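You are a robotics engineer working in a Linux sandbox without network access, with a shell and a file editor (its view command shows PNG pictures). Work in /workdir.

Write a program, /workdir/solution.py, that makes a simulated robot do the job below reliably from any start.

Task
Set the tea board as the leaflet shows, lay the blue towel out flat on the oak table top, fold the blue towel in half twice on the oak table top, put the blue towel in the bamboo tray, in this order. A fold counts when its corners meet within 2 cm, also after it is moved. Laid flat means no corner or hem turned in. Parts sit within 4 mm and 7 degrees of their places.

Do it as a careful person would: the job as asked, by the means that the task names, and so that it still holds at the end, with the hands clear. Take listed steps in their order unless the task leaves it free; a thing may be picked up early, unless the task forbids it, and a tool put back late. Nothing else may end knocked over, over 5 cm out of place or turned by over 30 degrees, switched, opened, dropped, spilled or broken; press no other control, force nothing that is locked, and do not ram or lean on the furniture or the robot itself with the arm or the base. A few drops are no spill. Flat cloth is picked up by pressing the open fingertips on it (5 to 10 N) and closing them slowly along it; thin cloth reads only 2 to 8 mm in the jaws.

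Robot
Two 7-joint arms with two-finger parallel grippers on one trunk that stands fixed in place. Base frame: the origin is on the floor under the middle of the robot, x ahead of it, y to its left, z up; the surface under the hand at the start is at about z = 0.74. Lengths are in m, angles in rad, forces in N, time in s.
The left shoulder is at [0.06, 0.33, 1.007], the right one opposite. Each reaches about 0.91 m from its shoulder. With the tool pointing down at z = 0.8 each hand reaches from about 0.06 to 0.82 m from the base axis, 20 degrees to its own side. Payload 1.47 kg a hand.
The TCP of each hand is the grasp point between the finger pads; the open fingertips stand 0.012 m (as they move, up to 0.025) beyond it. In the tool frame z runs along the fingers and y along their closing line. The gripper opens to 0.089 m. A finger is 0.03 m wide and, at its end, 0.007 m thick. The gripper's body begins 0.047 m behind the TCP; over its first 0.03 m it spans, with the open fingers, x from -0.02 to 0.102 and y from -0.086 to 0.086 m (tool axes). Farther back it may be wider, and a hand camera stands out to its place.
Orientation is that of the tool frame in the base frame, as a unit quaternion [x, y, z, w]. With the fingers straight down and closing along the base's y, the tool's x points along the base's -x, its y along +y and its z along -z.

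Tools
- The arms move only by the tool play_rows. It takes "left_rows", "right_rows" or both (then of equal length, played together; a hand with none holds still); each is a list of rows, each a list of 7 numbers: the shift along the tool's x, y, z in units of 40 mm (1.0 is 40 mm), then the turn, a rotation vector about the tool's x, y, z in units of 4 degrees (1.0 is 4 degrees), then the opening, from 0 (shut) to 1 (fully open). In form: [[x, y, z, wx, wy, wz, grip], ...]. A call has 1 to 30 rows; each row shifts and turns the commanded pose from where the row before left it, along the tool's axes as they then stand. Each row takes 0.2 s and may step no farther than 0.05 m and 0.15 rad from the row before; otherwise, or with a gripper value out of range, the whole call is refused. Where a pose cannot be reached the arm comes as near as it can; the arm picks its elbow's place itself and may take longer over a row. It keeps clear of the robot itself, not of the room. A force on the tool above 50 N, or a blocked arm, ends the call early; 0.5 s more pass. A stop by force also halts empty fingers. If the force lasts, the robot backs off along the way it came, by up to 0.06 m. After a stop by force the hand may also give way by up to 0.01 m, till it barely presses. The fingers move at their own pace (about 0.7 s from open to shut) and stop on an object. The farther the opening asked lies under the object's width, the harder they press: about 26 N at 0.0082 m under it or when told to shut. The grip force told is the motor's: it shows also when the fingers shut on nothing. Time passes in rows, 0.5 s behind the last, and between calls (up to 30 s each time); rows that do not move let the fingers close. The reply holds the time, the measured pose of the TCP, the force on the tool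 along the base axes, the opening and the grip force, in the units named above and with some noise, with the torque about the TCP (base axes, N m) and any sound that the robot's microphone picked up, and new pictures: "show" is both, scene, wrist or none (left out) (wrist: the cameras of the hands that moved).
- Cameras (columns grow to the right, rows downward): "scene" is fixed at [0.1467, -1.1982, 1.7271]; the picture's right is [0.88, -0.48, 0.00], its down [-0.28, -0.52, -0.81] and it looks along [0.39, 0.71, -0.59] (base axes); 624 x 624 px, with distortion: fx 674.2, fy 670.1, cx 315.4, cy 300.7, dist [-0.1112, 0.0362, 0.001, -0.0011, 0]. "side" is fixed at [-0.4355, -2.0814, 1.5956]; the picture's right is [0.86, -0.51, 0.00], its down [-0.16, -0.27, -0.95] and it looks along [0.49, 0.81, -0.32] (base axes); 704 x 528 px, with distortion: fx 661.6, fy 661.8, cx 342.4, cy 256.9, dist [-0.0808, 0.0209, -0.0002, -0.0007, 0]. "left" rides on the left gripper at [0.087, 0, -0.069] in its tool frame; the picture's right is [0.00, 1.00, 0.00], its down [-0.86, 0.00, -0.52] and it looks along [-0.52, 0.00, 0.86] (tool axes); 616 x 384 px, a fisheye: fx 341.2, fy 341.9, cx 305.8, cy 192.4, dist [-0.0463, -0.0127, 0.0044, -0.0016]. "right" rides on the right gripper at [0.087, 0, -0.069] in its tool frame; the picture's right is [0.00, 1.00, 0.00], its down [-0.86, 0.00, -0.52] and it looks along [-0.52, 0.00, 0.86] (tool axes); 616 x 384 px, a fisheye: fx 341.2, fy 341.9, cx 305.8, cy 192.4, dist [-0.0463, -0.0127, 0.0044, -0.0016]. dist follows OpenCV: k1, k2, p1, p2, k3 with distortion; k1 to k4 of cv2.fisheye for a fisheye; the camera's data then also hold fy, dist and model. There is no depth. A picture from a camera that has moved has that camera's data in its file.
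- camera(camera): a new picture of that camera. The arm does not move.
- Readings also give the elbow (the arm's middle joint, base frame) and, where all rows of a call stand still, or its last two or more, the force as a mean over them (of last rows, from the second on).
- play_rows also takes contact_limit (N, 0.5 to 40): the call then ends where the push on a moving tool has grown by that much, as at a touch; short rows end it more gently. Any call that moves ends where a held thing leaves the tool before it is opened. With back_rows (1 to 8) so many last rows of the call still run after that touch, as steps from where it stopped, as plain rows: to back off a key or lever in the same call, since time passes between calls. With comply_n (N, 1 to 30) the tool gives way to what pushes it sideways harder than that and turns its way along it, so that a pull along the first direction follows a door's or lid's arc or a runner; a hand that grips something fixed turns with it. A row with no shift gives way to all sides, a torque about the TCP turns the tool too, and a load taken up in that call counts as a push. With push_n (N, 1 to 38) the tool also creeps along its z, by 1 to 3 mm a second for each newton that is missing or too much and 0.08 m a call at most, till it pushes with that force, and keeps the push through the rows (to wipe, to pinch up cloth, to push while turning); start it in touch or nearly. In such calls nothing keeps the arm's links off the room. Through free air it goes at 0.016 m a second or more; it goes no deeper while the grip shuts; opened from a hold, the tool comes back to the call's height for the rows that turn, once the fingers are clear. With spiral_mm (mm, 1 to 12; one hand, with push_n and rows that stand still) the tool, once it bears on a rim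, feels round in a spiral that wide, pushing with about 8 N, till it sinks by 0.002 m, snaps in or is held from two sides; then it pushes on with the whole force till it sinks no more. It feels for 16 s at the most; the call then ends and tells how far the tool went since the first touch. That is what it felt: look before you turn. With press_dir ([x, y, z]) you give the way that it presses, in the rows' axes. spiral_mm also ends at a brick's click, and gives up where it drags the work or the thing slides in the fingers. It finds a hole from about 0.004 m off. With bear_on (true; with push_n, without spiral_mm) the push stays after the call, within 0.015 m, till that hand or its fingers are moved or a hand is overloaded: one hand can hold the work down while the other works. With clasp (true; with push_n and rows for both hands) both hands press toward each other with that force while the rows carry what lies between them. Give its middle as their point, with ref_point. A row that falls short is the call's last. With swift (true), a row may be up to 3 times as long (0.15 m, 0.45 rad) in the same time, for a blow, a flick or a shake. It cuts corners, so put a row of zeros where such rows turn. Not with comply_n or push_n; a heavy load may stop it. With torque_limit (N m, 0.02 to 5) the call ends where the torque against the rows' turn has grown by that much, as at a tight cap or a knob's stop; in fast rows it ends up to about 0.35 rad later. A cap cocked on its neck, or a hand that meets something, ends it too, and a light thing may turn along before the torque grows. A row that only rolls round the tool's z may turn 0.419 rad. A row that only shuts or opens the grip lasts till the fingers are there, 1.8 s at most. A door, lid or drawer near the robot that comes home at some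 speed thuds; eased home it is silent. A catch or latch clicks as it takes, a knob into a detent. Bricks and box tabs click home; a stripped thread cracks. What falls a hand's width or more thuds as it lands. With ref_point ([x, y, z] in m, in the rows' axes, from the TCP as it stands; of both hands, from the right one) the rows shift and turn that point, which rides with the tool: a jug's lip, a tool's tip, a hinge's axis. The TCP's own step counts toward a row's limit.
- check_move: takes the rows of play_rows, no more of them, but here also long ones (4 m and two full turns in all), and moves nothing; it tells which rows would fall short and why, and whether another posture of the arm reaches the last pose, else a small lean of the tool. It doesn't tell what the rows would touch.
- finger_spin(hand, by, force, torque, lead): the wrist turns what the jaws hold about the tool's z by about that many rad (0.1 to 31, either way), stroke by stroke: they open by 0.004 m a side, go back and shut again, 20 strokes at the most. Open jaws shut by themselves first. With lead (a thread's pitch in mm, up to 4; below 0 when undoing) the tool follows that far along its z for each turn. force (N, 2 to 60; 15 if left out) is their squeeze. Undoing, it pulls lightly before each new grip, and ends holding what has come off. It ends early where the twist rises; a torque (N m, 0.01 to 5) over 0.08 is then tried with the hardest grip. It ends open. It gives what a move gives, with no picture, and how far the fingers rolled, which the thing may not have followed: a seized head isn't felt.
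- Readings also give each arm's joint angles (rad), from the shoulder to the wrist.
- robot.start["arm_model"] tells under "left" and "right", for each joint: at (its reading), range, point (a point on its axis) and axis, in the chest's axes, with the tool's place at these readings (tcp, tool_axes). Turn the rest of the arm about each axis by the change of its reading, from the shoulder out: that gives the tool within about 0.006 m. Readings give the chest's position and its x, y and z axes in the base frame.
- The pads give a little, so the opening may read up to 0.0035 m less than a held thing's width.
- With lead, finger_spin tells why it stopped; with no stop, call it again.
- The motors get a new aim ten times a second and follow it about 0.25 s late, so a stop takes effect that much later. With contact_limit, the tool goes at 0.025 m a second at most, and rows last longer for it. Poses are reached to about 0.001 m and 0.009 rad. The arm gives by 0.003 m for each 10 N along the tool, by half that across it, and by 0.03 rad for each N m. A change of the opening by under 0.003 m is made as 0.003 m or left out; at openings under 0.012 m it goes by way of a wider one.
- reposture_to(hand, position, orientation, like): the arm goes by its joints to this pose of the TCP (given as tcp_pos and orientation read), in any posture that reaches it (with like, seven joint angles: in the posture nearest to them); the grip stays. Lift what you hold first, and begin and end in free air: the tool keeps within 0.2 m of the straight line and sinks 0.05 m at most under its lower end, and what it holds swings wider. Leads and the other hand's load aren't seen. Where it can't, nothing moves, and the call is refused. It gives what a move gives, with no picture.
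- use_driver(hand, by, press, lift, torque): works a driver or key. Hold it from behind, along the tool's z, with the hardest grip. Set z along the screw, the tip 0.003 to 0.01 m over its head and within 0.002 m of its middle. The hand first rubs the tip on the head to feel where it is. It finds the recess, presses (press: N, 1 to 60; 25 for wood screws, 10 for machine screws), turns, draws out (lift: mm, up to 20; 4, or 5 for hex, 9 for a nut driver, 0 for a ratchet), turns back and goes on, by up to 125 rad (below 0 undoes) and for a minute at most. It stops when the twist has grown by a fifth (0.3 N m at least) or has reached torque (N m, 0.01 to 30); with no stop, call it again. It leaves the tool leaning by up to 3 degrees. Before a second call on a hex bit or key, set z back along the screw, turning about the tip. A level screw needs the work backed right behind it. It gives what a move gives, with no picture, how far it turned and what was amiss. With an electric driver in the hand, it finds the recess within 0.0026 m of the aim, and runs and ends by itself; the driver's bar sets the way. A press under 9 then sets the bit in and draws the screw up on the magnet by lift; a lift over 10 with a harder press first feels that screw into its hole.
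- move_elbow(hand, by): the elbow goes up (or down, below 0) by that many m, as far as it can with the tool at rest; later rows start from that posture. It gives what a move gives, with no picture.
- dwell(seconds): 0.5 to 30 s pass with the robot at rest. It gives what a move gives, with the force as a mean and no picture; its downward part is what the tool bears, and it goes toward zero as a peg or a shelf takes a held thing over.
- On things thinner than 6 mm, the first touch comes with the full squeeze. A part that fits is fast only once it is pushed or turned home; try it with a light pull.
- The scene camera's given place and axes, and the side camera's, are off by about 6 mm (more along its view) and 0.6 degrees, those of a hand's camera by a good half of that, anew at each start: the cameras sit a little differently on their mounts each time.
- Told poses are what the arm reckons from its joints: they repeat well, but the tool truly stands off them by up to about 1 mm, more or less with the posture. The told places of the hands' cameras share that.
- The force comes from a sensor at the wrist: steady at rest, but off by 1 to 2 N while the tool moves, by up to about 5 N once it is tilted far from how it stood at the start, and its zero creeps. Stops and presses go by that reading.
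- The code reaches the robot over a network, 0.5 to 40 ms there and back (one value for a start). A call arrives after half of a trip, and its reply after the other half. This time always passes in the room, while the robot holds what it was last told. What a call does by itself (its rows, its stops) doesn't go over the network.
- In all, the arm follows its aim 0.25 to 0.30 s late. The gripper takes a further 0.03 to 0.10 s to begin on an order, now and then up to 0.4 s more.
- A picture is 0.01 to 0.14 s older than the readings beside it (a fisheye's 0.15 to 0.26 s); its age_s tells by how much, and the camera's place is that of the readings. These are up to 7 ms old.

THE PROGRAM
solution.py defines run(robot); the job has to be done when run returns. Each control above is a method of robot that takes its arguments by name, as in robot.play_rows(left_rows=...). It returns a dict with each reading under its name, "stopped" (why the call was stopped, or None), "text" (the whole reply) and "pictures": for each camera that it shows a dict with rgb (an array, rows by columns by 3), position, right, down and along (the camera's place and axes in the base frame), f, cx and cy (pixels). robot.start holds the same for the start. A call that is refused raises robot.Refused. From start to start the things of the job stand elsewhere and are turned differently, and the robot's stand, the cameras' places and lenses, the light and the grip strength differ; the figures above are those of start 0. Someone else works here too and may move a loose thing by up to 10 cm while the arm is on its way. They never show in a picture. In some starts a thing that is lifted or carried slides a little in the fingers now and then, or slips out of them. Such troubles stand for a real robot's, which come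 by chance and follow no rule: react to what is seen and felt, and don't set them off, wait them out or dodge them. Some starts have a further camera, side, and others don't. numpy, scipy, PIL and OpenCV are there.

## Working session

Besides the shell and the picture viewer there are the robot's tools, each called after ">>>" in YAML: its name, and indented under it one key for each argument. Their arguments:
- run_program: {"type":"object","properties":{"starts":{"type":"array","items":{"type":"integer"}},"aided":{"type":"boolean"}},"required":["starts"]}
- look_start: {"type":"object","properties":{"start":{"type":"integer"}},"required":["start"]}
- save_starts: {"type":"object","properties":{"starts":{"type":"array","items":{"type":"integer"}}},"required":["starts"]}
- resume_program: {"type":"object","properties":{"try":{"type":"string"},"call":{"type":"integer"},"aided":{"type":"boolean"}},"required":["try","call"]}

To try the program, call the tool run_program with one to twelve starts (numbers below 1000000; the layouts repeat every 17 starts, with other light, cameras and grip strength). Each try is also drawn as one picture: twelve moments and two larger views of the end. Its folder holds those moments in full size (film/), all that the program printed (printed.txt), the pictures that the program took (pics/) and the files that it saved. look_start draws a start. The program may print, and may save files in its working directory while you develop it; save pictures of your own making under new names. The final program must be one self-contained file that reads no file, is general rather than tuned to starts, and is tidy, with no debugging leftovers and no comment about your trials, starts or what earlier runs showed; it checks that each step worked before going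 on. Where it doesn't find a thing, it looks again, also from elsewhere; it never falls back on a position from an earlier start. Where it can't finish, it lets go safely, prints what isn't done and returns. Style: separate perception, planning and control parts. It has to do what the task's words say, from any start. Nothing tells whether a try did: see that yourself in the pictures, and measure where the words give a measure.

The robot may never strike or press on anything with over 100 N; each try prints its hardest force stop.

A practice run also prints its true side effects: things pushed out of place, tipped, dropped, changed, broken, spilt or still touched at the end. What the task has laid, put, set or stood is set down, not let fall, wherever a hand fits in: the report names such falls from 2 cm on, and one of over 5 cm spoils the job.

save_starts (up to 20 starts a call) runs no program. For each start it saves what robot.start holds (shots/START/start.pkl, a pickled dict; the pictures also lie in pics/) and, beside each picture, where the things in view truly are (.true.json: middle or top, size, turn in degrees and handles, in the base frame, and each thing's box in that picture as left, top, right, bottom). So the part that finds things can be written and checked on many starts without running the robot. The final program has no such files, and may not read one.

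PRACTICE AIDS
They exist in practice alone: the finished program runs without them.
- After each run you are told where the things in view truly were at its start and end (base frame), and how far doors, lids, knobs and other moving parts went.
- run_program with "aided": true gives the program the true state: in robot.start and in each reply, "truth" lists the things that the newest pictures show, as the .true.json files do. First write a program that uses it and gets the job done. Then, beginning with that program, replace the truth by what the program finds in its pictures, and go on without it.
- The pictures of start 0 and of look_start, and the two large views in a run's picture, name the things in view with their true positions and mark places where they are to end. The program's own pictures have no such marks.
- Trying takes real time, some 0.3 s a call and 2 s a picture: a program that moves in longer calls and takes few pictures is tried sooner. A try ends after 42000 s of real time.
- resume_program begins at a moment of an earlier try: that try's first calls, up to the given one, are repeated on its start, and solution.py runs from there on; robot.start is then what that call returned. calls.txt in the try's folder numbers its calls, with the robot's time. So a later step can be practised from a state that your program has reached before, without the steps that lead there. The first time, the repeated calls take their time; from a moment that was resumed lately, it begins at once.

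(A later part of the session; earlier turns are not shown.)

```bash
cd /workdir; cat parts/80_towel.py
```

```text
# ---------------------------------------------------------------- the job: the towel

class Towel:
    """Spreads the towel, folds it twice and lays it in the tray. The right hand does the looking."""

    LOOKOUTS = ((0.42, 0.16), (0.4, -0.2), (0.3, 0.2), (0.55, 0.1), (0.45, -0.45))
    PATIENCE = 70           # how often the towel is taken up before it is folded as it lies
    STROKES = 5             # at most, after each lay

    def __init__(self, station, tea):
        self.station, self.arms, self.tea, self.z = station, station.arms, tea, station.z
        self.hands = ClothHands(station)
        self.cloth = self.tray = self.around = None
        self.place = tea.towel[:, :2].mean(0) if len(tea.towel) else np.array(self.LOOKOUTS[0])
        self.barred = []            # hands and the places that they have failed to get to
        self.folder = "left"        # the hand that makes the second fold
        self.fold = 0.0             # the way that the last fold faces
        self.open_side = 0.0        # and the way that the towel's own corners lie in the folded towel
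        self.curled = None          # the way that the hem faces that was held last
        self.takes = self.misses = 0

    def run(self):
        self.look()
        while True:
            self.spread()
            if self.fold_once() and self.fold_again() and self.stow():
                return
            if self.takes >= self.PATIENCE:
                raise Unfinished("the towel is not folded in the tray")
            self.loosen()

    def leeway(self, least):
        """What the checks let pass; it doubles over the last third of the patience."""
        return least * np.interp(self.takes / self.PATIENCE, (0.67, 1.0), (1.0, 2.0))

    # -- looking

    def view_of(self, place):
        """A picture from high over a place, with the left hand out of it."""
        out = place - SHOULDER["right"][:2]
        slope = 1.6 * max(0.0, norm(out) - 0.72)
        pose = looking_at(at(place - 0.07 * unit(out), self.z), 0.45, angle_of(out) - math.pi, 0.6 + slope)
        aside = np.array([0.36, np.clip(place[1] + 0.36, 0.45, 0.65), self.z + 0.28])
        self.station.travel({"right": pose, "left": Pose(aside, allowed_yaw("left", aside, self.arms.pose("left").yaw))},
                            {"right": MAX_OPENING}, rest=2, ceiling=0.15)
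        view = self.station.view("right")
        self.station.table.add(view, self.z)
        return view

    def find_tray(self):
        for place in ([] if self.tray is None else [self.tray.middle]) + [np.array(place) for place in self.LOOKOUTS]:
            found = find_tray(self.view_of(place), self.z)
            if found:
                self.tray = found
                return
        raise Unfinished("the tray was not found")

    def look(self, height=0.0):
        """Finds the towel, whose edges are at some height; the tray and the free room are brought up to date as well."""
        lookouts = iter(self.LOOKOUTS)
        for _ in range(len(self.LOOKOUTS) + 3):
            view = self.view_of(self.place)
            cloth = Cloth(view, self.z + height, self.place)
            moved, self.place = norm(cloth.middle - self.place), cloth.middle
            if cloth.whole or (cloth.found and moved < 0.02):
                break
            if not cloth.found:
                self.place = np.array(next(lookouts, self.LOOKOUTS[0]))
        if not cloth.found:
            raise Unfinished("the towel was not found")
        fit = self.tray and fit_tray(view, self.tray, self.z)
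        if not fit or fit.quality < 0.6 or norm(fit.middle - self.tray.middle) > 0.008:
            self.tray = find_tray(view, self.z) or self.tray
        if self.tray is None:
            self.find_tray()
        self.station.table.add_under(cloth.grid[cloth.mask][::5])
        self.tea.towel = np.zeros((0, 3))
        self.cloth = cloth
        self.around = Surroundings(self.station.table, self.tea.board, self.tray, self.tea.clutter(), self.z, self.barred)

    def still_there(self, hand, point):
        """Whether a hand, over a point, sees the towel where it was. Only the right camera's seat is known well."""
        radius, leeway = (0.14, 0.008) if self.cloth.frame and self.cloth.area > 0.4 * SIDE ** 2 else (0.06, 0.018)
        moved = self.cloth.moved(self.station.view(hand), point, radius, self.z)
        print("    moved", hand, round(moved * 1000, 1), round(leeway * 1000))
        return moved < max(leeway, 0.014 * (hand == "left")) + 0.003 * self.misses

    # -- handling

    def take(self, grasp):
        """Pinches the towel; if that fails, looks at it again."""
        self.takes += 1
        if not self.hands.approach(grasp):
            self.barred += [(hand, hold.point) for hand, hold in grasp.holds.items()]
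        elif self.still_there(max(grasp.holds), grasp.holds[max(grasp.holds)].point):
            if self.hands.pinch(grasp):
                self.misses, self.barred = 0, []
                return True
            self.hands.let_go()
        self.misses += 1
        self.look()
        return False

    def hang_and_lay(self, grasp, lay, speed):
        """Lays the held towel down, still holding it. True if it went as planned."""
        hands = self.hands
        if not hands.hang(lay, grasp.turn, speed):
            return False
        if len(hands.hands) == 2:
            hands.stretch(SIDE - 0.02)
        return hands.holding() == hands.hands and hands.lay_down(lay, speed)

    def put_down(self, lay):
        """Lets go of the towel, after bringing it down on the table if it is not there yet."""
        hands = self.hands
        if len(hands.holding()) == 1 < len(hands.hands):
            hands.hands = hands.holding()
            empty = OTHER[hands.hands[0]]
            self.station.travel({empty: self.station.home(empty, hands.ASIDE)})
            if hands.middle()[2] > self.z + 0.2:
                lay = plan_tip_lay(self.around, hands.hands[0]) or lay
                hands.lay_down(lay, 0.2)
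        hands.set_down(lay.middle)
        self.place = lay.middle
        hands.let_go(lay.way)

    def lay_anew(self, *planners):
        """Hangs the towel up and lays it down as the first planner that finds a way says."""
        depth = 0.036 + 0.012 * (self.misses % 3)
        plan = next(filter(None, (planner(self.cloth, self.around, self.hands.yaws(), depth) for planner in planners)), None)
        if plan is None:
            raise Unfinished("the towel lies where it cannot be taken")
        grasp, lay = plan
        if not self.take(grasp):
            return False
        self.place, self.curled = lay.middle, lay.way
        self.open_side += 2.0
        if not (self.hang_and_lay(grasp, lay, speed=0.2) and self.hands.tip_over(lay.way)):
            self.put_down(lay)
        self.look()
        return True

    def smooth(self, leeway, done):
        """Makes one stroke, as that may shift the towel; False if there is none left to make."""
        strokes = [(self.hands.smooth_hem, stroke) for stroke in hem_strokes(self.cloth, self.curled, leeway)] if self.curled is not None else []
        strokes += [(self.hands.smooth, stroke) for stroke in corner_strokes(self.cloth.frame, leeway)]
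        for make, stroke in strokes:
            fresh = all(make != other or norm(stroke.point - self.cloth.middle - place) > 0.03 for other, place in done)
            grasp = fresh and plan_stroke(stroke, self.around, self.hands.yaws())
            if grasp and self.hands.approach(grasp, shut=True):
                done.append((make, stroke.point - self.cloth.middle))
                make(grasp)
                self.look()
                return True
        return False

    # -- the steps

    def spread(self):
        """Lays the towel anew until it lies open, then smooths it. Where that gets no further,
        it is turned over, which shows what is tucked under, or hung from one tip."""
        best, stalled, strokes = 0.0, 0, []
        while not self.cloth.is_flat(self.leeway(0.0075)):
            cloth = self.cloth
            if cloth.is_open(0.026) and len(strokes) < self.STROKES and self.smooth(self.leeway(0.0075), strokes):
                continue
            if self.takes >= self.PATIENCE:
                raise Unfinished("the towel did not come flat")
            if not self.misses:
                stalled = 0 if cloth.area > best + 0.004 else stalled + 1
                best = max(best, cloth.area)
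            planners = [partial(plan_two_hand_spread, turn_over=stalled == 3), plan_one_hand_spread,
                        partial(plan_unfold, self.open_side)]
            if stalled >= np.interp(cloth.area / SIDE ** 2, (0.7, 0.9), (2, 6)) or self.misses >= 3:
                planners.insert(0, planners[1 if cloth.area > 0.55 * SIDE ** 2 or self.takes % 2 else 2])
                best, stalled = 0.0, 0
            if self.lay_anew(*planners):
                strokes = []

    def loosen(self):
        """Undoes a fold that is not good enough, or moves an open towel that could not be folded where it lay."""
        unfold = partial(plan_unfold, self.open_side)
        for _ in range(3):
            if self.lay_anew(plan_two_hand_spread if self.cloth.is_open() else unfold, plan_one_hand_spread, unfold):
                return

    def fold_once(self):
        for _ in range(3):
            plan = self.cloth.is_open() and plan_first_fold(self.cloth, self.around, self.hands.yaws())
            if plan and self.take(plan[0]):
                grasp, lay = plan
                done = self.hang_and_lay(grasp, lay, speed=0.11)
                self.put_down(lay)
                self.folder, self.fold, self.open_side = lay.rim_hand(), lay.way, lay.way + math.pi
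                self.look(0.002)
                return done and self.is_folded(SIDE, SIDE / 2, 0.012)
        return False

    def fold_again(self):
        hands, hand = self.hands, self.folder
        for _ in range(3):
            flip = self.is_folded(SIDE, SIDE / 2, 0.014) and plan_second_fold(self.cloth, hand, self.around)
            if not flip:
                return False
            if self.come_to_scoop(hand, flip):
                if hands.scoop(hand, flip):
                    done = hands.turn_over(flip)
                    hands.set_down(flip.places((SIDE / 4 - flip.far, 0.0))[0, :2])
                    self.place = self.cloth.middle - SIDE / 4 * heading(flip.way)
                    hands.let_go(flip.way + math.pi)
                    self.fold, self.open_side = flip.way, angle_of(-heading(flip.way) - heading(self.fold))
                    self.look(0.006)
                    return done and self.is_folded(SIDE / 2, SIDE / 2, 0.011)
                if hands.holding():
                    hands.carry([hands.middle() + at(0.018 * heading(flip.way), 0.0)], leans=[self.arms.pose(hand).lean], speed=0.05)
                hands.let_go(flip.way)
            self.look(0.002)
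        return False

    def come_to_scoop(self, hand, flip):
        """Brings a hand over the tray. True if the towel is still where it was then."""
        over, other = flip.scoop_poses(self.z)[0][0], OTHER[hand]
        return (self.station.travel({hand: over}, {hand: flip.OPENING}, rest=1, ceiling=0.15)
                and self.cloth.moved(self.station.view("right"), flip.foot, 0.1, self.z) < 0.006
                and self.station.travel({other: self.station.home(other, self.hands.ASIDE)}))

    def stow(self):
        hands, hand = self.hands, self.folder
        for _ in range(3):
            stowing = self.is_folded(SIDE / 2, SIDE / 2, 0.014) and plan_stowing(self.cloth, hand, self.fold, self.around)
            if not stowing:
                return False
            over = {hand: stowing.pose(stowing.OPENING, self.z).shifted(0.06 * UP), OTHER[hand]: self.station.home(OTHER[hand], hands.ASIDE)}
            if self.station.travel(over, {hand: stowing.OPENING}, rest=1, ceiling=0.15) and self.still_there(hand, stowing.nose):
                if hands.nip(hand, stowing):
                    done = hands.draw(stowing)
                    hands.let_go(stowing.wall.way, 0.012)
                    self.place, self.open_side = self.tray.middle, self.open_side + stowing.turn()
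                    self.look(TRAY_FLOOR + 0.006)
                    return done and self.is_folded(SIDE / 2, SIDE / 2, 0.011) and self.tray.beyond(self.cloth.outline).max() < 0
                hands.let_go(stowing.way)
            self.look(0.006)
        return False

    def is_folded(self, length, width, leeway):
        return self.cloth.misfit(length, width) < self.leeway(leeway)
```

```bash
cd /workdir; cat parts/44_cloth_plan.py
```

```text
# ---------------------------------------------------------------- planning: handling the towel

TIP = finger_reach(0.0)
NEAREST = 0.22              # that a hand on the table should come to its shoulder


@dataclass
class Hold:
    """Where the open fingertips land: to either side of a point, along a way. With a tilt the
    hand leans, so that the finger behind bears too when it lands beside the cloth.
    thickest is the most that the jaws read when they have what is meant."""
    point: np.ndarray
    way: float
    opening: float
    tilt: float = 0.0
    thickest: float = MAX_OPENING

    def pose(self, yaw, z):
        pose = Pose(at(self.point, z), yaw, self.tilt * heading(self.way))
        return pose.shifted(-finger_reach(self.opening) * pose.axes[:, 2])


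def edge_hold(point, inward, depth):
    """One finger lands on the table beside the outline, the other at some depth within it."""
    return Hold(point + (depth - 0.012) / 2 * heading(inward), inward, depth + 0.012, 0.03)


@dataclass
class Lay:
    """A place for cloth of some length, and the way along which the hands drag it there."""
    length: float
    middle: np.ndarray = field(default_factory=lambda: np.zeros(2))
    way: float = 0.0
    merit: float = 0.0

    HELD = 0.028            # of the length, in and beyond the jaws
    SLIDE = 0.075           # how far the lower hem is dragged
    ONWARD = 0.024          # how far the hands go on along the table afterward
    DESCENT = ((0.0, 0.028), (0.028, 0.0), (0.078, -0.012), (0.133, -0.032))    # way made, and the lower hem's height

    def track(self):
        """The way of the fingertips, or of the point between them, with heights over the table.
        It sinks slowly while the lower hem touches down, so that this trails and isn't tucked under."""
        free, last = self.length - self.HELD, self.length / 2 - self.HELD
        stops = [(last - free - self.SLIDE + made, free + height) for made, height in self.DESCENT]
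        return np.array([at(self.middle + ahead * heading(self.way), height)
                         for ahead, height in stops + [(last - 0.024, 0.05), (last, 0.014)]])

    def leans(self):
        return [np.zeros(2)] * len(self.track())

    def lowest(self, hand):
        """How high over the table a hand's fingertips have to stay."""
        return 0.0

    def across(self):
        """From the right hand to the left one."""
        side = left_of(heading(self.way))
        return side if side[1] > 0 else -side

    def ends(self, hand, hands, z):
        """Where one of the hands has its fingertips at first, and at the very last."""
        aside = self.across() * math.copysign(SIDE / 2 - 0.03, SHOULDER[hand][1]) * (len(hands) == 2)
        places = self.track()[[0, -1]]
        return at(places[:, :2] + [aside, aside + self.ONWARD * heading(self.way)], z + places[:, 2].clip(self.lowest(hand)))


@dataclass
class Grasp:
    """Holds for one hand or both, the yaws to take them at, and how far the hands turn afterward."""
    holds: dict
    yaws: dict
    turn: float
    merit: float


class Surroundings:
    """The bare table that the towel may lie on, the things that the hands must keep clear of,
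    and the places that a hand has failed to get to."""

    def __init__(self, table, board, tray, clutter, z, barred):
        self.z, self.barred, self.tray = z, barred, tray
        rim, outs = tray.rim(41)
        self.clutter = np.vstack([clutter] + [at(rim + side * 0.003 * outs, z + TRAY_RIM) for side in (-1, 1)])
        self.inland = table.inland()
        on_board = np.all(abs(turned(MAP_GRID - board.middle[:2], -board.yaw)) < BOARD_SIZE / 2, -1)
        free = table.surface() & (self.inland > 0.005) & ~on_board & (tray.beyond(MAP_GRID) > 0.003)
        self.room = (ndimage.distance_transform_edt(free) - ndimage.distance_transform_edt(~free) - 0.5) * MAP_STEP

    def room_at(self, points):
        """How far points are from anything but bare table."""
        return self.room[map_cells(points)]

    def inland_at(self, points):
        return self.inland[map_cells(points)]

    def is_barred(self, hand, hold):
        """Whether the hand has failed to get there, or might pinch the tray's wall through the cloth."""
        swept = hold.point + np.linspace(-0.5, 0.5, 9)[:, None] * hold.opening * heading(hold.way)
        return (abs(self.tray.beyond(swept)).min() < 0.02
                or any(hand == other and norm(hold.point - place) < 0.02 for other, place in self.barred))


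def tips_pose(place, yaw, lean):
    """The pose with the shut fingertips at a place."""
    pose = Pose(place, yaw, np.asarray(lean))
    return pose.shifted(-TIP * pose.axes[:, 2])


def lower_finger_at(place, yaw, way, lean, opening):
    """The pose of a hand that leans back against a way, with its lower fingertip's inner edge at a place."""
    pose = Pose(place, yaw, -lean * heading(way))
    across = at(-heading(way) * math.cos(lean), math.sin(lean))
    return pose.shifted(opening / 2 * across - finger_reach(opening) * pose.axes[:, 2])


def fingertips_at(hand, place, yaw, lean=(0.0, 0.0)):
    """The same, leaning outward if the arm needs that."""
    outward = unit(place[:2] - SHOULDER[hand][:2])
    for angle in np.arange(0.0, 1.2, 0.05):
        pose = tips_pose(place, yaw, lean + outward * angle)
        if arm_stretch(hand, pose) < EASY_STRETCH + 0.03 * (place[2] < 0.8):
            break
    return pose


def closing_line(pose, way):
    """The level line that a hand's fingers close along, in the sense nearer to a way."""
    line = unit(at(pose.axes[:, 1], 0.0))
    return line * np.sign(line[:2] @ heading(way))


def hand_points(pose, opening):
    """Points all over a hand, as clutter for the other one."""
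    shares = np.array(list(itertools.product((0, 0.5, 1), (0, 1), (0, 0.5, 1))))
    local = np.vstack([low + shares * (high - low) for low, high in hand_boxes(opening)])
    return pose.p + np.vstack([local, local * [1, -1, 1]]) @ pose.axes.T


def arms_apart(places):
    """How far the right arm stays to the right of the left hand, and the left arm to the left of the right one."""
    gaps = []
    for hand, side in (("right", 1), ("left", -1)):
        arm, other = places[hand] - SHOULDER[hand][:2], places[OTHER[hand]] - SHOULDER[hand][:2]
        beyond = other @ unit(arm) > norm(arm)
        gaps.append(norm(other - arm) if beyond else side * other @ left_of(unit(arm)))
    return min(gaps)


def plan_lay(around, hands, lay, width, ways):
    """The lay at its best place and along the best of the ways; or None. With no width, the cloth
    hangs from a tip. It stays over the table all the while, in case it slips."""
    half, along = lay.length / 2, np.linspace(0, 1, 7)[:, None]
    edge = np.array([[half, 0], [half, width / 2], [-half, width / 2], [-half, 0]] if width else
                    [[half, 0], [half, 0.03], [-0.3 * half, 0.11], [-half, 0.02]])
    shape = np.vstack([a + along * (b - a) for a, b in zip(edge, edge[1:])])
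    shape = np.vstack([shape, shape * [1, -1], shape * [1, 0]])
    slid = shape[shape[:, 0] < -0.9 * half] - [lay.SLIDE, 0.0]
    middles = MAP_GRID[::2][around.room[::2] > 0.07]

    def merits(way):
        hung = middles[:, None] + turned(slid, way)
        room = np.hstack([around.room_at(middles[:, None] + turned(shape, way)), around.room_at(hung) + 0.03])
        merit = (-10 * np.mean(np.maximum(0.05 - room, 0) ** 2, 1) / 0.05 - 4 * np.maximum(0.008 - room.min(1), 0)
                 - np.maximum(0.05 - around.inland_at(hung).min(1), 0) - 0.02 * abs(math.sin(way)) * (len(hands) == 2))
        for hand in SHOULDER:
            merit -= 0.5 * (np.linalg.norm(middles - SHOULDER[hand][:2], axis=1) - 0.62).clip(0)
        for hand in hands:
            ends = replace(lay, way=way).ends(hand, hands, 0.0)
            for place, limit in zip(ends, (0.66 - 0.5 * (lay.length - SIDE), 0.67)):
                reach = np.linalg.norm(middles + place[:2] - SHOULDER[hand][:2], axis=1)
                merit -= np.maximum(reach - limit, NEAREST - reach).clip(0) + 0.02 * reach / len(hands)
        return merit

    def hands_fit(placed):
        return all(max(hand_room(fingertips_at(hand, placed.ends(hand, hands, around.z)[1], placed.way + side),
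                                 0.04, around.clutter) for side in (-math.pi / 2, math.pi / 2)) > 0.009 for hand in hands)

    table = np.array([merits(way) for way in ways])
    ranked = zip(*np.unravel_index(np.argsort(-table, axis=None)[:3000:6], table.shape))
    return next(filter(hands_fit, (replace(lay, middle=middles[j], way=ways[i], merit=table[i, j]) for i, j in ranked)), None)


def plan_grasp(holds, around, yaws_now, turn=0.0, lay=None):
    """The best yaws for holds, such that the hands still fit when they have turned by turn and
    stand at the end of the lay. The merit is the least room; None if there is none."""
    def options(hand):
        hold, found = holds[hand], []
        for yaw in wrap(hold.way + math.pi / 2, math.pi) + math.pi * np.arange(-3, 4):
            first = last = hold.pose(yaw, around.z)
            if lay:
                last = fingertips_at(hand, lay.ends(hand, holds, around.z)[1], yaw + turn, lay.leans()[-1])
            if wrist_allows(hand, first) and wrist_allows(hand, last) and not around.is_barred(hand, hold):
                room = min(3 * hand_room(first, hold.opening, around.clutter) - 0.009,
                           3 * hand_room(last, 0.03, around.clutter) - 0.009,
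                           FULL_STRETCH - arm_stretch(hand, first), norm(hold.point - SHOULDER[hand][:2]) - NEAREST + 0.02)
                found.append((first, last, room))
        return found

    best = None
    for choice in itertools.product(*map(options, holds)):
        room = min(0.03, *(room for _, _, room in choice))
        if len(choice) == 2:
            opening = max(hold.opening for hold in holds.values())
            room = min(room, *(hand_room(choice[0][k], opening, hand_points(choice[1][k], opening)) - 0.012 for k in (0, 1)))
        yaws = {hand: first.yaw for hand, (first, _, _) in zip(holds, choice)}
        merit = room - 0.0005 * sum(abs(yaws[hand] - yaws_now[hand]) for hand in holds)
        if room > 0 and (best is None or merit > best.merit):
            best = Grasp(holds, yaws, turn, merit)
    return best


# ---------------------------------------------------------------- planning: spreading the towel

def hold_at(cloth, index, depth):
    return edge_hold(cloth.outline[index], angle_of(cloth.inward[index]), depth)


def corner_holds(cloth, corner, side, depth):
    """Holds on one side of a corner (0 is the counterclockwise one), each with its worth."""
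    inward = angle_of(corner.sides[side]) + (math.pi / 2, -math.pi / 2)[side]
    for inset, worth in ((0.022, 1.0), (0.036, 0.7), (0.052, 0.4)):
        distances = np.linalg.norm(cloth.outline - corner.point - (inset + 0.4 * corner.missing) * corner.sides[side], axis=1)
        index = np.argmin(distances)
        if inset < 0.03 or (distances[index] < 0.005 and cloth.inward[index] @ heading(inward) > 0.92):
            yield edge_hold(cloth.outline[index], inward, depth), worth


def hold_pairs(cloth, depth):
    """Pairs of holds as (worth, hold, hold, whether both are at corners). Hung from the two ends
    of a hem the towel comes flat; from a corner and another place it shows that corner's neighbour."""
    def is_direct(first, last):
        way = cloth.stretch(first, last)
        return len(way) * cloth.PACE < 1.15 * norm(cloth.outline[way[0]] - cloth.outline[way[-1]]) + 0.02

    straight = np.exp(-(ndimage.maximum_filter1d(abs(cloth.bends(7)), 11, mode="wrap") / 0.7) ** 2)
    for a, b in itertools.permutations(cloth.corners, 2):
        apart, direct = norm(a.point - b.point), is_direct(a.index, b.index)
        if 0.14 < apart < SIDE + 0.02:
            worth = a.chance * b.chance * (1.0 if direct else 0.55) * min(1.0, 0.2 + 3 * apart)
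            for (first, x), (second, y) in itertools.product(corner_holds(cloth, a, 0, depth), corner_holds(cloth, b, 1, depth)):
                yield worth * x * y, first, second, direct and apart > SIDE - 0.04
    for corner, side in itertools.product(cloth.corners, (0, 1)):
        for index in range(0, len(cloth.outline), 6):
            ends = (corner.index, index) if side == 0 else (index, corner.index)
            way, apart = cloth.stretch(*ends), norm(cloth.outline[index] - corner.point)
            if 0.14 < apart < SIDE and len(way) < 0.55 * len(cloth.outline):
                on_hem = cloth.hem[way].mean() * cloth.hem[index] * is_direct(*ends)
                worth = (corner.chance * straight[index] * (0.08 + 0.14 * cloth.level[index] + 1.5 * apart * on_hem)
                         * min(1.0, 0.3 / (len(way) * cloth.PACE)))
                for first, x in corner_holds(cloth, corner, side, depth):
                    yield worth * x, first, hold_at(cloth, index, depth), False


def plan_two_hand_spread(cloth, around, yaws_now, depth, turn_over=False):
    """A grasp and a lay that drags the cloth after the hands, with the same face up unless it is to turn over; or None."""
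    lays, best, best_worth = {}, None, 0.015
    for worth, a, b, whole_hem in sorted(hold_pairs(cloth, depth), key=lambda pair: -pair[0])[:150]:
        for right, left in ((a, b), (b, a)):
            across = left.point - right.point
            if worth <= best_worth or unit(across)[1] < -0.35 or arms_apart({"left": left.point, "right": right.point}) < 0.115:
                continue
            way = 0.0 if ((cloth.middle - right.point) @ left_of(across) > 0) != turn_over else math.pi
            if (way, whole_hem) not in lays:
                lays[way, whole_hem] = plan_lay(around, list(SHOULDER), Lay(SIDE if whole_hem else SIDE + 0.04), SIDE,
                                                way + np.radians(np.arange(-20, 21, 5)))
            lay = lays[way, whole_hem]
            if lay is None:
                continue
            turn = wrap(angle_of(lay.across()) - angle_of(across))
            grasp = plan_grasp({"right": right, "left": left}, around, yaws_now, turn, lay)
            merit = grasp and worth * (0.85 + 5 * grasp.merit) * (1 - 0.1 * abs(turn)) * math.exp(2 * lay.merit)
            if grasp and merit > best_worth:
                best, best_worth = (grasp, lay), merit
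    return best


def plan_turn(hand, hold, facing, lay, around, yaws_now):
    """A grasp for one hand, which then turns what faces one way into the way of the lay; or None."""
    turn = wrap(lay.way - facing)
    grasps = [plan_grasp({hand: hold}, around, yaws_now, choice, lay) for choice in (turn, turn - math.copysign(2 * math.pi, turn))]
    return max(filter(None, grasps), key=lambda grasp: grasp.merit - 0.003 * abs(grasp.turn), default=None)


def best_plan(plans):
    return max((plan for plan in plans if plan[0]), default=None,
               key=lambda plan: plan[0].merit + plan[1].merit - 0.004 * abs(plan[0].turn))


def plan_tip_lay(around, hand):
    return plan_lay(around, [hand], Lay(1.3 * SIDE), 0.0, np.radians(np.arange(0, 360, 15)))


def plan_hanging(holds, around, yaws_now, middle):
    """A grasp for one hand at the worthiest hold that it can take, and a lay; or None."""
    lays = {hand: plan_tip_lay(around, hand) for hand in SHOULDER}
    for _, hold in sorted(holds, key=lambda entry: -entry[0]):
        plan = best_plan((plan_turn(hand, hold, angle_of(hold.point - middle), lay, around, yaws_now), lay)
                         for hand, lay in lays.items() if lay)
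        if plan:
            return plan
    return None


def plan_one_hand_spread(cloth, around, yaws_now, depth):
    """Like plan_two_hand_spread, for one hand: hung from one tip, all of the cloth comes loose."""
    holds = [(worth * (0.2 + corner.chance + max(0.0, corner.sides[0] @ corner.sides[1])), hold)
             for corner in cloth.corners for side in (0, 1) for hold, worth in corner_holds(cloth, corner, side, depth)]
    holds += [(0.1 * cloth.level[index], hold_at(cloth, index, depth)) for index in range(0, len(cloth.outline), 12)]
    return plan_hanging(holds, around, yaws_now, cloth.middle)


def plan_unfold(open_side, cloth, around, yaws_now, opening):
    """The same for a towel that lies in layers, which are thought to be loose toward open_side.
    A small pinch on top of them takes only the uppermost."""
    holds = [(unit(corner.point - cloth.middle) @ heading(open_side),
              Hold(corner.point + 0.042 * unit(corner.sides.sum(0)), angle_of(side), opening))
             for corner in cloth.corners for side in corner.sides]
    holds += [(-1.0, Hold(cloth.middle + 0.01 * way, angle_of(way), opening)) for way in spokes(6)]
    return plan_hanging(holds, around, yaws_now, cloth.middle)


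def corner_strokes(frame, leeway):
    """Strokes out along the diagonal at the corners that look short."""
    inwards = [unit(frame.corners.mean(0) - corner) for corner in frame.corners]
    return [Hold(corner + max(0.048, 2 * gap + 0.004) * inward, angle_of(inward), 0.08)
            for corner, inward, gap in zip(frame.corners, inwards, frame.gaps) if gap > leeway]


def hem_strokes(cloth, way, leeway):
    """Strokes across the hem that faces a way, where that looks short; the shortest place first."""
    found = []
    for share in np.linspace(0.15, 0.85, 8):
        near, far = cloth.frame.between(cloth.frame.facing(way), share)
        line = near + np.linspace(-0.015, 0.03, 46)[:, None] * unit(far - near)
        point = line[np.argmax(cloth.at(cloth.mask * 1.0, line) > 0.5)]
        found.append((SIDE - norm(far - point) - 0.004 * abs(share - 0.5), Hold(point, angle_of(far - near), 0.05)))
    return [stroke for short, stroke in sorted(found, key=lambda entry: -entry[0]) if short > leeway]


def plan_stroke(stroke, around, yaws_now):
    grasps = [plan_grasp({hand: stroke}, around, yaws_now) for hand in SHOULDER]
    return max(filter(None, grasps), default=None,
               key=lambda grasp: grasp.merit - 0.05 * norm(stroke.point - SHOULDER[next(iter(grasp.holds))][:2]))


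# ---------------------------------------------------------------- planning: folding and stowing
# For the first fold the towel's middle line is pinched up, so that the halves hang side by side. They are
# laid down with one end on the tray's rim, where a finger gets under both layers to turn that end over.

@dataclass
class Wall:
    """A place on a side of the tray: its outer foot, and a way from there into the tray."""
    foot: np.ndarray
    way: float

    def places(self, *stops):
        """Places by how far they are past the wall and over the table."""
        return np.array([at(self.foot + past * heading(self.way), height) for past, height in stops])


def tray_walls(tray):
    return [Wall(tray.middle - (TRAY_HALF + 0.0025) * heading(way), way) for way in tray.yaw + np.arange(4) * math.pi / 2]


def wall_toward(tray, place):
    return max(tray_walls(tray), key=lambda wall: heading(wall.way) @ (tray.middle - place))


@dataclass
class FoldLay(Lay):
    """The lay of the first fold, along a wall. The fingers point back along the cloth at its end,
    and all the way if the arms would be cramped otherwise."""
    wall: Wall = None
    first_lean: float = 0.0

    OVER = 0.027            # how far the towel's end lies past the wall
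    ONWARD = 0.0
    DESCENT = ((0.0, 0.045), (0.02, 0.022), (0.055, 0.009), (0.085, 0.0), (0.12, -0.013), (0.147, -0.034))
    LEANS = (0.0, 0.0, 0.0, 0.0, 0.0, 0.12, 0.42, 0.6)

    def leans(self):
        return [-max(lean, self.first_lean) * heading(self.way) for lean in self.LEANS]

    def rim_hand(self):
        return "left" if self.across() @ heading(self.wall.way) > 0 else "right"

    def lowest(self, hand):
        return (TRAY_RIM + 0.017) * (hand == self.rim_hand())


@dataclass
class Flip(Wall):
    """The second fold. The once folded towel lies along the way, from far before the wall to over past it."""
    far: float
    over: float
    yaw: float = 0.0
    last_lean: float = 0.7

    LEAN, OPENING = 0.7, 0.06           # of the hand as it scoops
    OVERSHOOT = 0.008                   # the upper half falls short by some of this when it is let go, and when it is moved
    ARC = ((0.234, 0.065), (0.197, 0.1), (0.145, 0.115), (0.088, 0.105), (0.036, 0.07), (0.007, 0.037), (0.0, 0.019))
    LEANS = (-0.7, -0.6, -0.45, -0.2, 0.15, 0.5, 0.7)

    def scoop_poses(self, z):
        """The hand's way down into the tray, under the towel's end and up with it; and its pose once it has shut."""
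        def pose(tip, opening):
            return lower_finger_at(tip + z * UP, self.yaw, self.way, self.LEAN, opening)

        tips = self.places((self.over + 0.042, 0.07), (self.over + 0.029, 0.022), (self.over + 0.027, 0.0105),
                           (0.012, 0.0105), (0.0075, 0.016), (0.007, 0.029))
        return [pose(tip, self.OPENING) for tip in tips], pose(tips[-1], 0.004)

    def arc(self):
        """The fingertips' way over to the far end, and the hand's leans on it. The hand turns late:
        the cloth, bent round the fingertips, is stiffer, and its corners do not droop."""
        end = self.over - 0.007 - self.far - self.OVERSHOOT
        return (self.places(*[(end + short, height) for short, height in self.ARC]),
                [min(lean, self.last_lean) * heading(self.way) for lean in self.LEANS])

    def fitted(self, hand, around):
        """With the yaw and the greatest last lean that leave the hand room and the arm reach; and the least of those."""
        def room(flip):
            (way, leans), first = flip.arc(), flip.scoop_poses(around.z)[0][0]
            poses = [first] + [tips_pose(place + around.z * UP, flip.yaw, lean) for place, lean in zip(way, leans)]
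            away = poses[-1].shifted(at(-0.03 * heading(self.way), 0.018))
            if not all(wrist_allows(hand, pose) for pose in poses):
                return -1.0
            return min(hand_room(away, 0.03, around.clutter), *(FULL_STRETCH - arm_stretch(hand, pose) for pose in poses))

        flips = [replace(self, yaw=yaw, last_lean=lean) for lean in (0.7, 0.6, 0.5, 0.4, 0.25)
                 for yaw in wrap(self.way + math.pi / 2, math.pi) + math.pi * np.arange(-2, 3)]
        best = max(flips, key=lambda flip: min(room(flip), 0.008) + 0.002 * flip.last_lean)
        return best, room(best)


def plan_fold_lay(around):
    """The best lay for the first fold that leads away from the robot."""
    def rated(wall, way, shift):
        foot = wall.foot + shift * heading(way)
        lay = FoldLay(SIDE / 2, foot + (FoldLay.OVER - SIDE / 2) * heading(wall.way), way, wall=wall)
        lying = foot + turned(plane_grid((FoldLay.OVER - SIDE, -SIDE / 4), (-0.03, SIDE / 4 + 0.001), SIDE / 12), wall.way)
        first, last = np.transpose([[norm((end - SHOULDER[hand])[:2]) for end in lay.ends(hand, SHOULDER, 0.0)] for hand in SHOULDER])
        flip, room = Flip(foot, wall.way, SIDE - FoldLay.OVER, FoldLay.OVER).fitted(lay.rim_hand(), around)
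        lacks = (around.room_at(lying).min() - 0.012, around.room_at(lying - lay.SLIDE * heading(way)).min() + 0.01,
                 room - 0.008, 0.7 - last.max(), 0.2 * (first.min() - 0.18))
        return replace(lay, merit=4 * np.minimum(lacks, 0).sum() + 0.04 * flip.last_lean - 0.2 * abs(shift - 0.025),
                       first_lean=float(np.clip((NEAREST + 0.02 - first.min()) / 0.25, 0.0, 0.4)))

    return max((rated(wall, wall.way + side, shift) for wall in tray_walls(around.tray) for side in (-math.pi / 2, math.pi / 2)
                for shift in np.arange(-0.005, 0.046, 0.01) if math.cos(wall.way + side) > 0.6), key=lambda lay: lay.merit)


def plan_first_fold(cloth, around, yaws_now):
    """A grasp on both ends of a middle line of the flat towel, and a lay; or None."""
    lay, plans = plan_fold_lay(around), []
    for edge in (0, 1):
        lines = [cloth.frame.between(edge, share) for share in (0.085, 0.915)]
        right, left = sorted((Hold(cloth.halfway(a, b), angle_of(b - a), 0.044, thickest=0.004)
                              for a, b in lines), key=lambda hold: hold.point[1])
        if arms_apart({"left": left.point, "right": right.point}) > 0.13:
            turn = wrap(angle_of(lay.across()) - angle_of(left.point - right.point))
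            plans.append((plan_grasp({"right": right, "left": left}, around, yaws_now, turn, lay), lay))
    return best_plan(plans)


def plan_second_fold(cloth, hand, around):
    """The flip for a once folded towel; None unless one end of it lies a little way past a wall."""
    wall = wall_toward(around.tray, cloth.middle)
    near, far = cloth.frame.between(cloth.frame.facing(wall.way), 0.5)
    near = cloth.view.slide_to(at(near, around.z + 0.004), around.z + TRAY_RIM + 0.005)[:2]
    way = angle_of(near - far)
    over = (near - wall.foot) @ heading(wall.way) / max(math.cos(way - wall.way), 0.1)
    foot = near - over * heading(way)
    if not (0.011 < over < 0.055 and norm(foot - wall.foot) < 0.07 and abs(wrap(way - wall.way)) < 0.3):
        return None
    flip, room = Flip(foot, way, norm(foot - far), over).fitted(hand, around)
    return flip if room > 0 else None


@dataclass
class Stowing:
    """The folded towel's way into the tray. A leaning hand takes it by its nose, the second fold,
    which stands a little off the table, and draws it over a wall."""
    nose: np.ndarray
    way: float              # that the nose faces
    wall: Wall
    yaw: float

    LEAN, OPENING = 0.55, 0.04

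    def pose(self, opening, z):
        """The hand as it shuts: its lower finger slides along the table and under the nose."""
        before = np.interp(opening, (0.008, self.OPENING), (-0.014, 0.012))
        tip = at(self.nose + before * heading(self.way), z + 0.007 * math.sin(self.LEAN))
        return lower_finger_at(tip, self.yaw, self.way, self.LEAN, max(opening, 0.005))

    def turn(self):
        return wrap(self.wall.way - self.way)

    def poses(self, z):
        """The hand's way with the towel."""
        end = TRAY_HALF + SIDE / 4 - 0.012
        places = self.wall.places((-0.04, 0.04), (0.02, 0.046), (end - 0.025, 0.044), (end, TRAY_FLOOR + 0.014))
        return [tips_pose(at(self.nose - 0.002 * heading(self.way), z + 0.018), self.yaw, -self.LEAN * heading(self.way))] + [
            tips_pose(place + z * UP, self.yaw + self.turn(), -lean * heading(self.wall.way))
            for place, lean in zip(places, (0.7, 0.7, 0.6, 0.45))]


def plan_stowing(cloth, hand, fold, around):
    """The stowing of a towel whose second fold faces about that way; None if the hand cannot do it."""
    def room(stowing):
        first = stowing.pose(stowing.OPENING, around.z)
        poses = [first] + stowing.poses(around.z)
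        if not all(wrist_allows(hand, pose) for pose in poses):
            return -1.0
        return min(hand_room(first, stowing.OPENING, around.clutter), *(FULL_STRETCH - arm_stretch(hand, pose) for pose in poses))

    nose, tail = cloth.frame.between(cloth.frame.facing(fold), 0.5)
    way, wall = angle_of(nose - tail), wall_toward(around.tray, cloth.middle)
    best = max((Stowing(nose, way, wall, yaw) for yaw in wrap(way + math.pi / 2, math.pi) + math.pi * np.arange(-2, 3)), key=room)
    return best if room(best) > 0 else None
```

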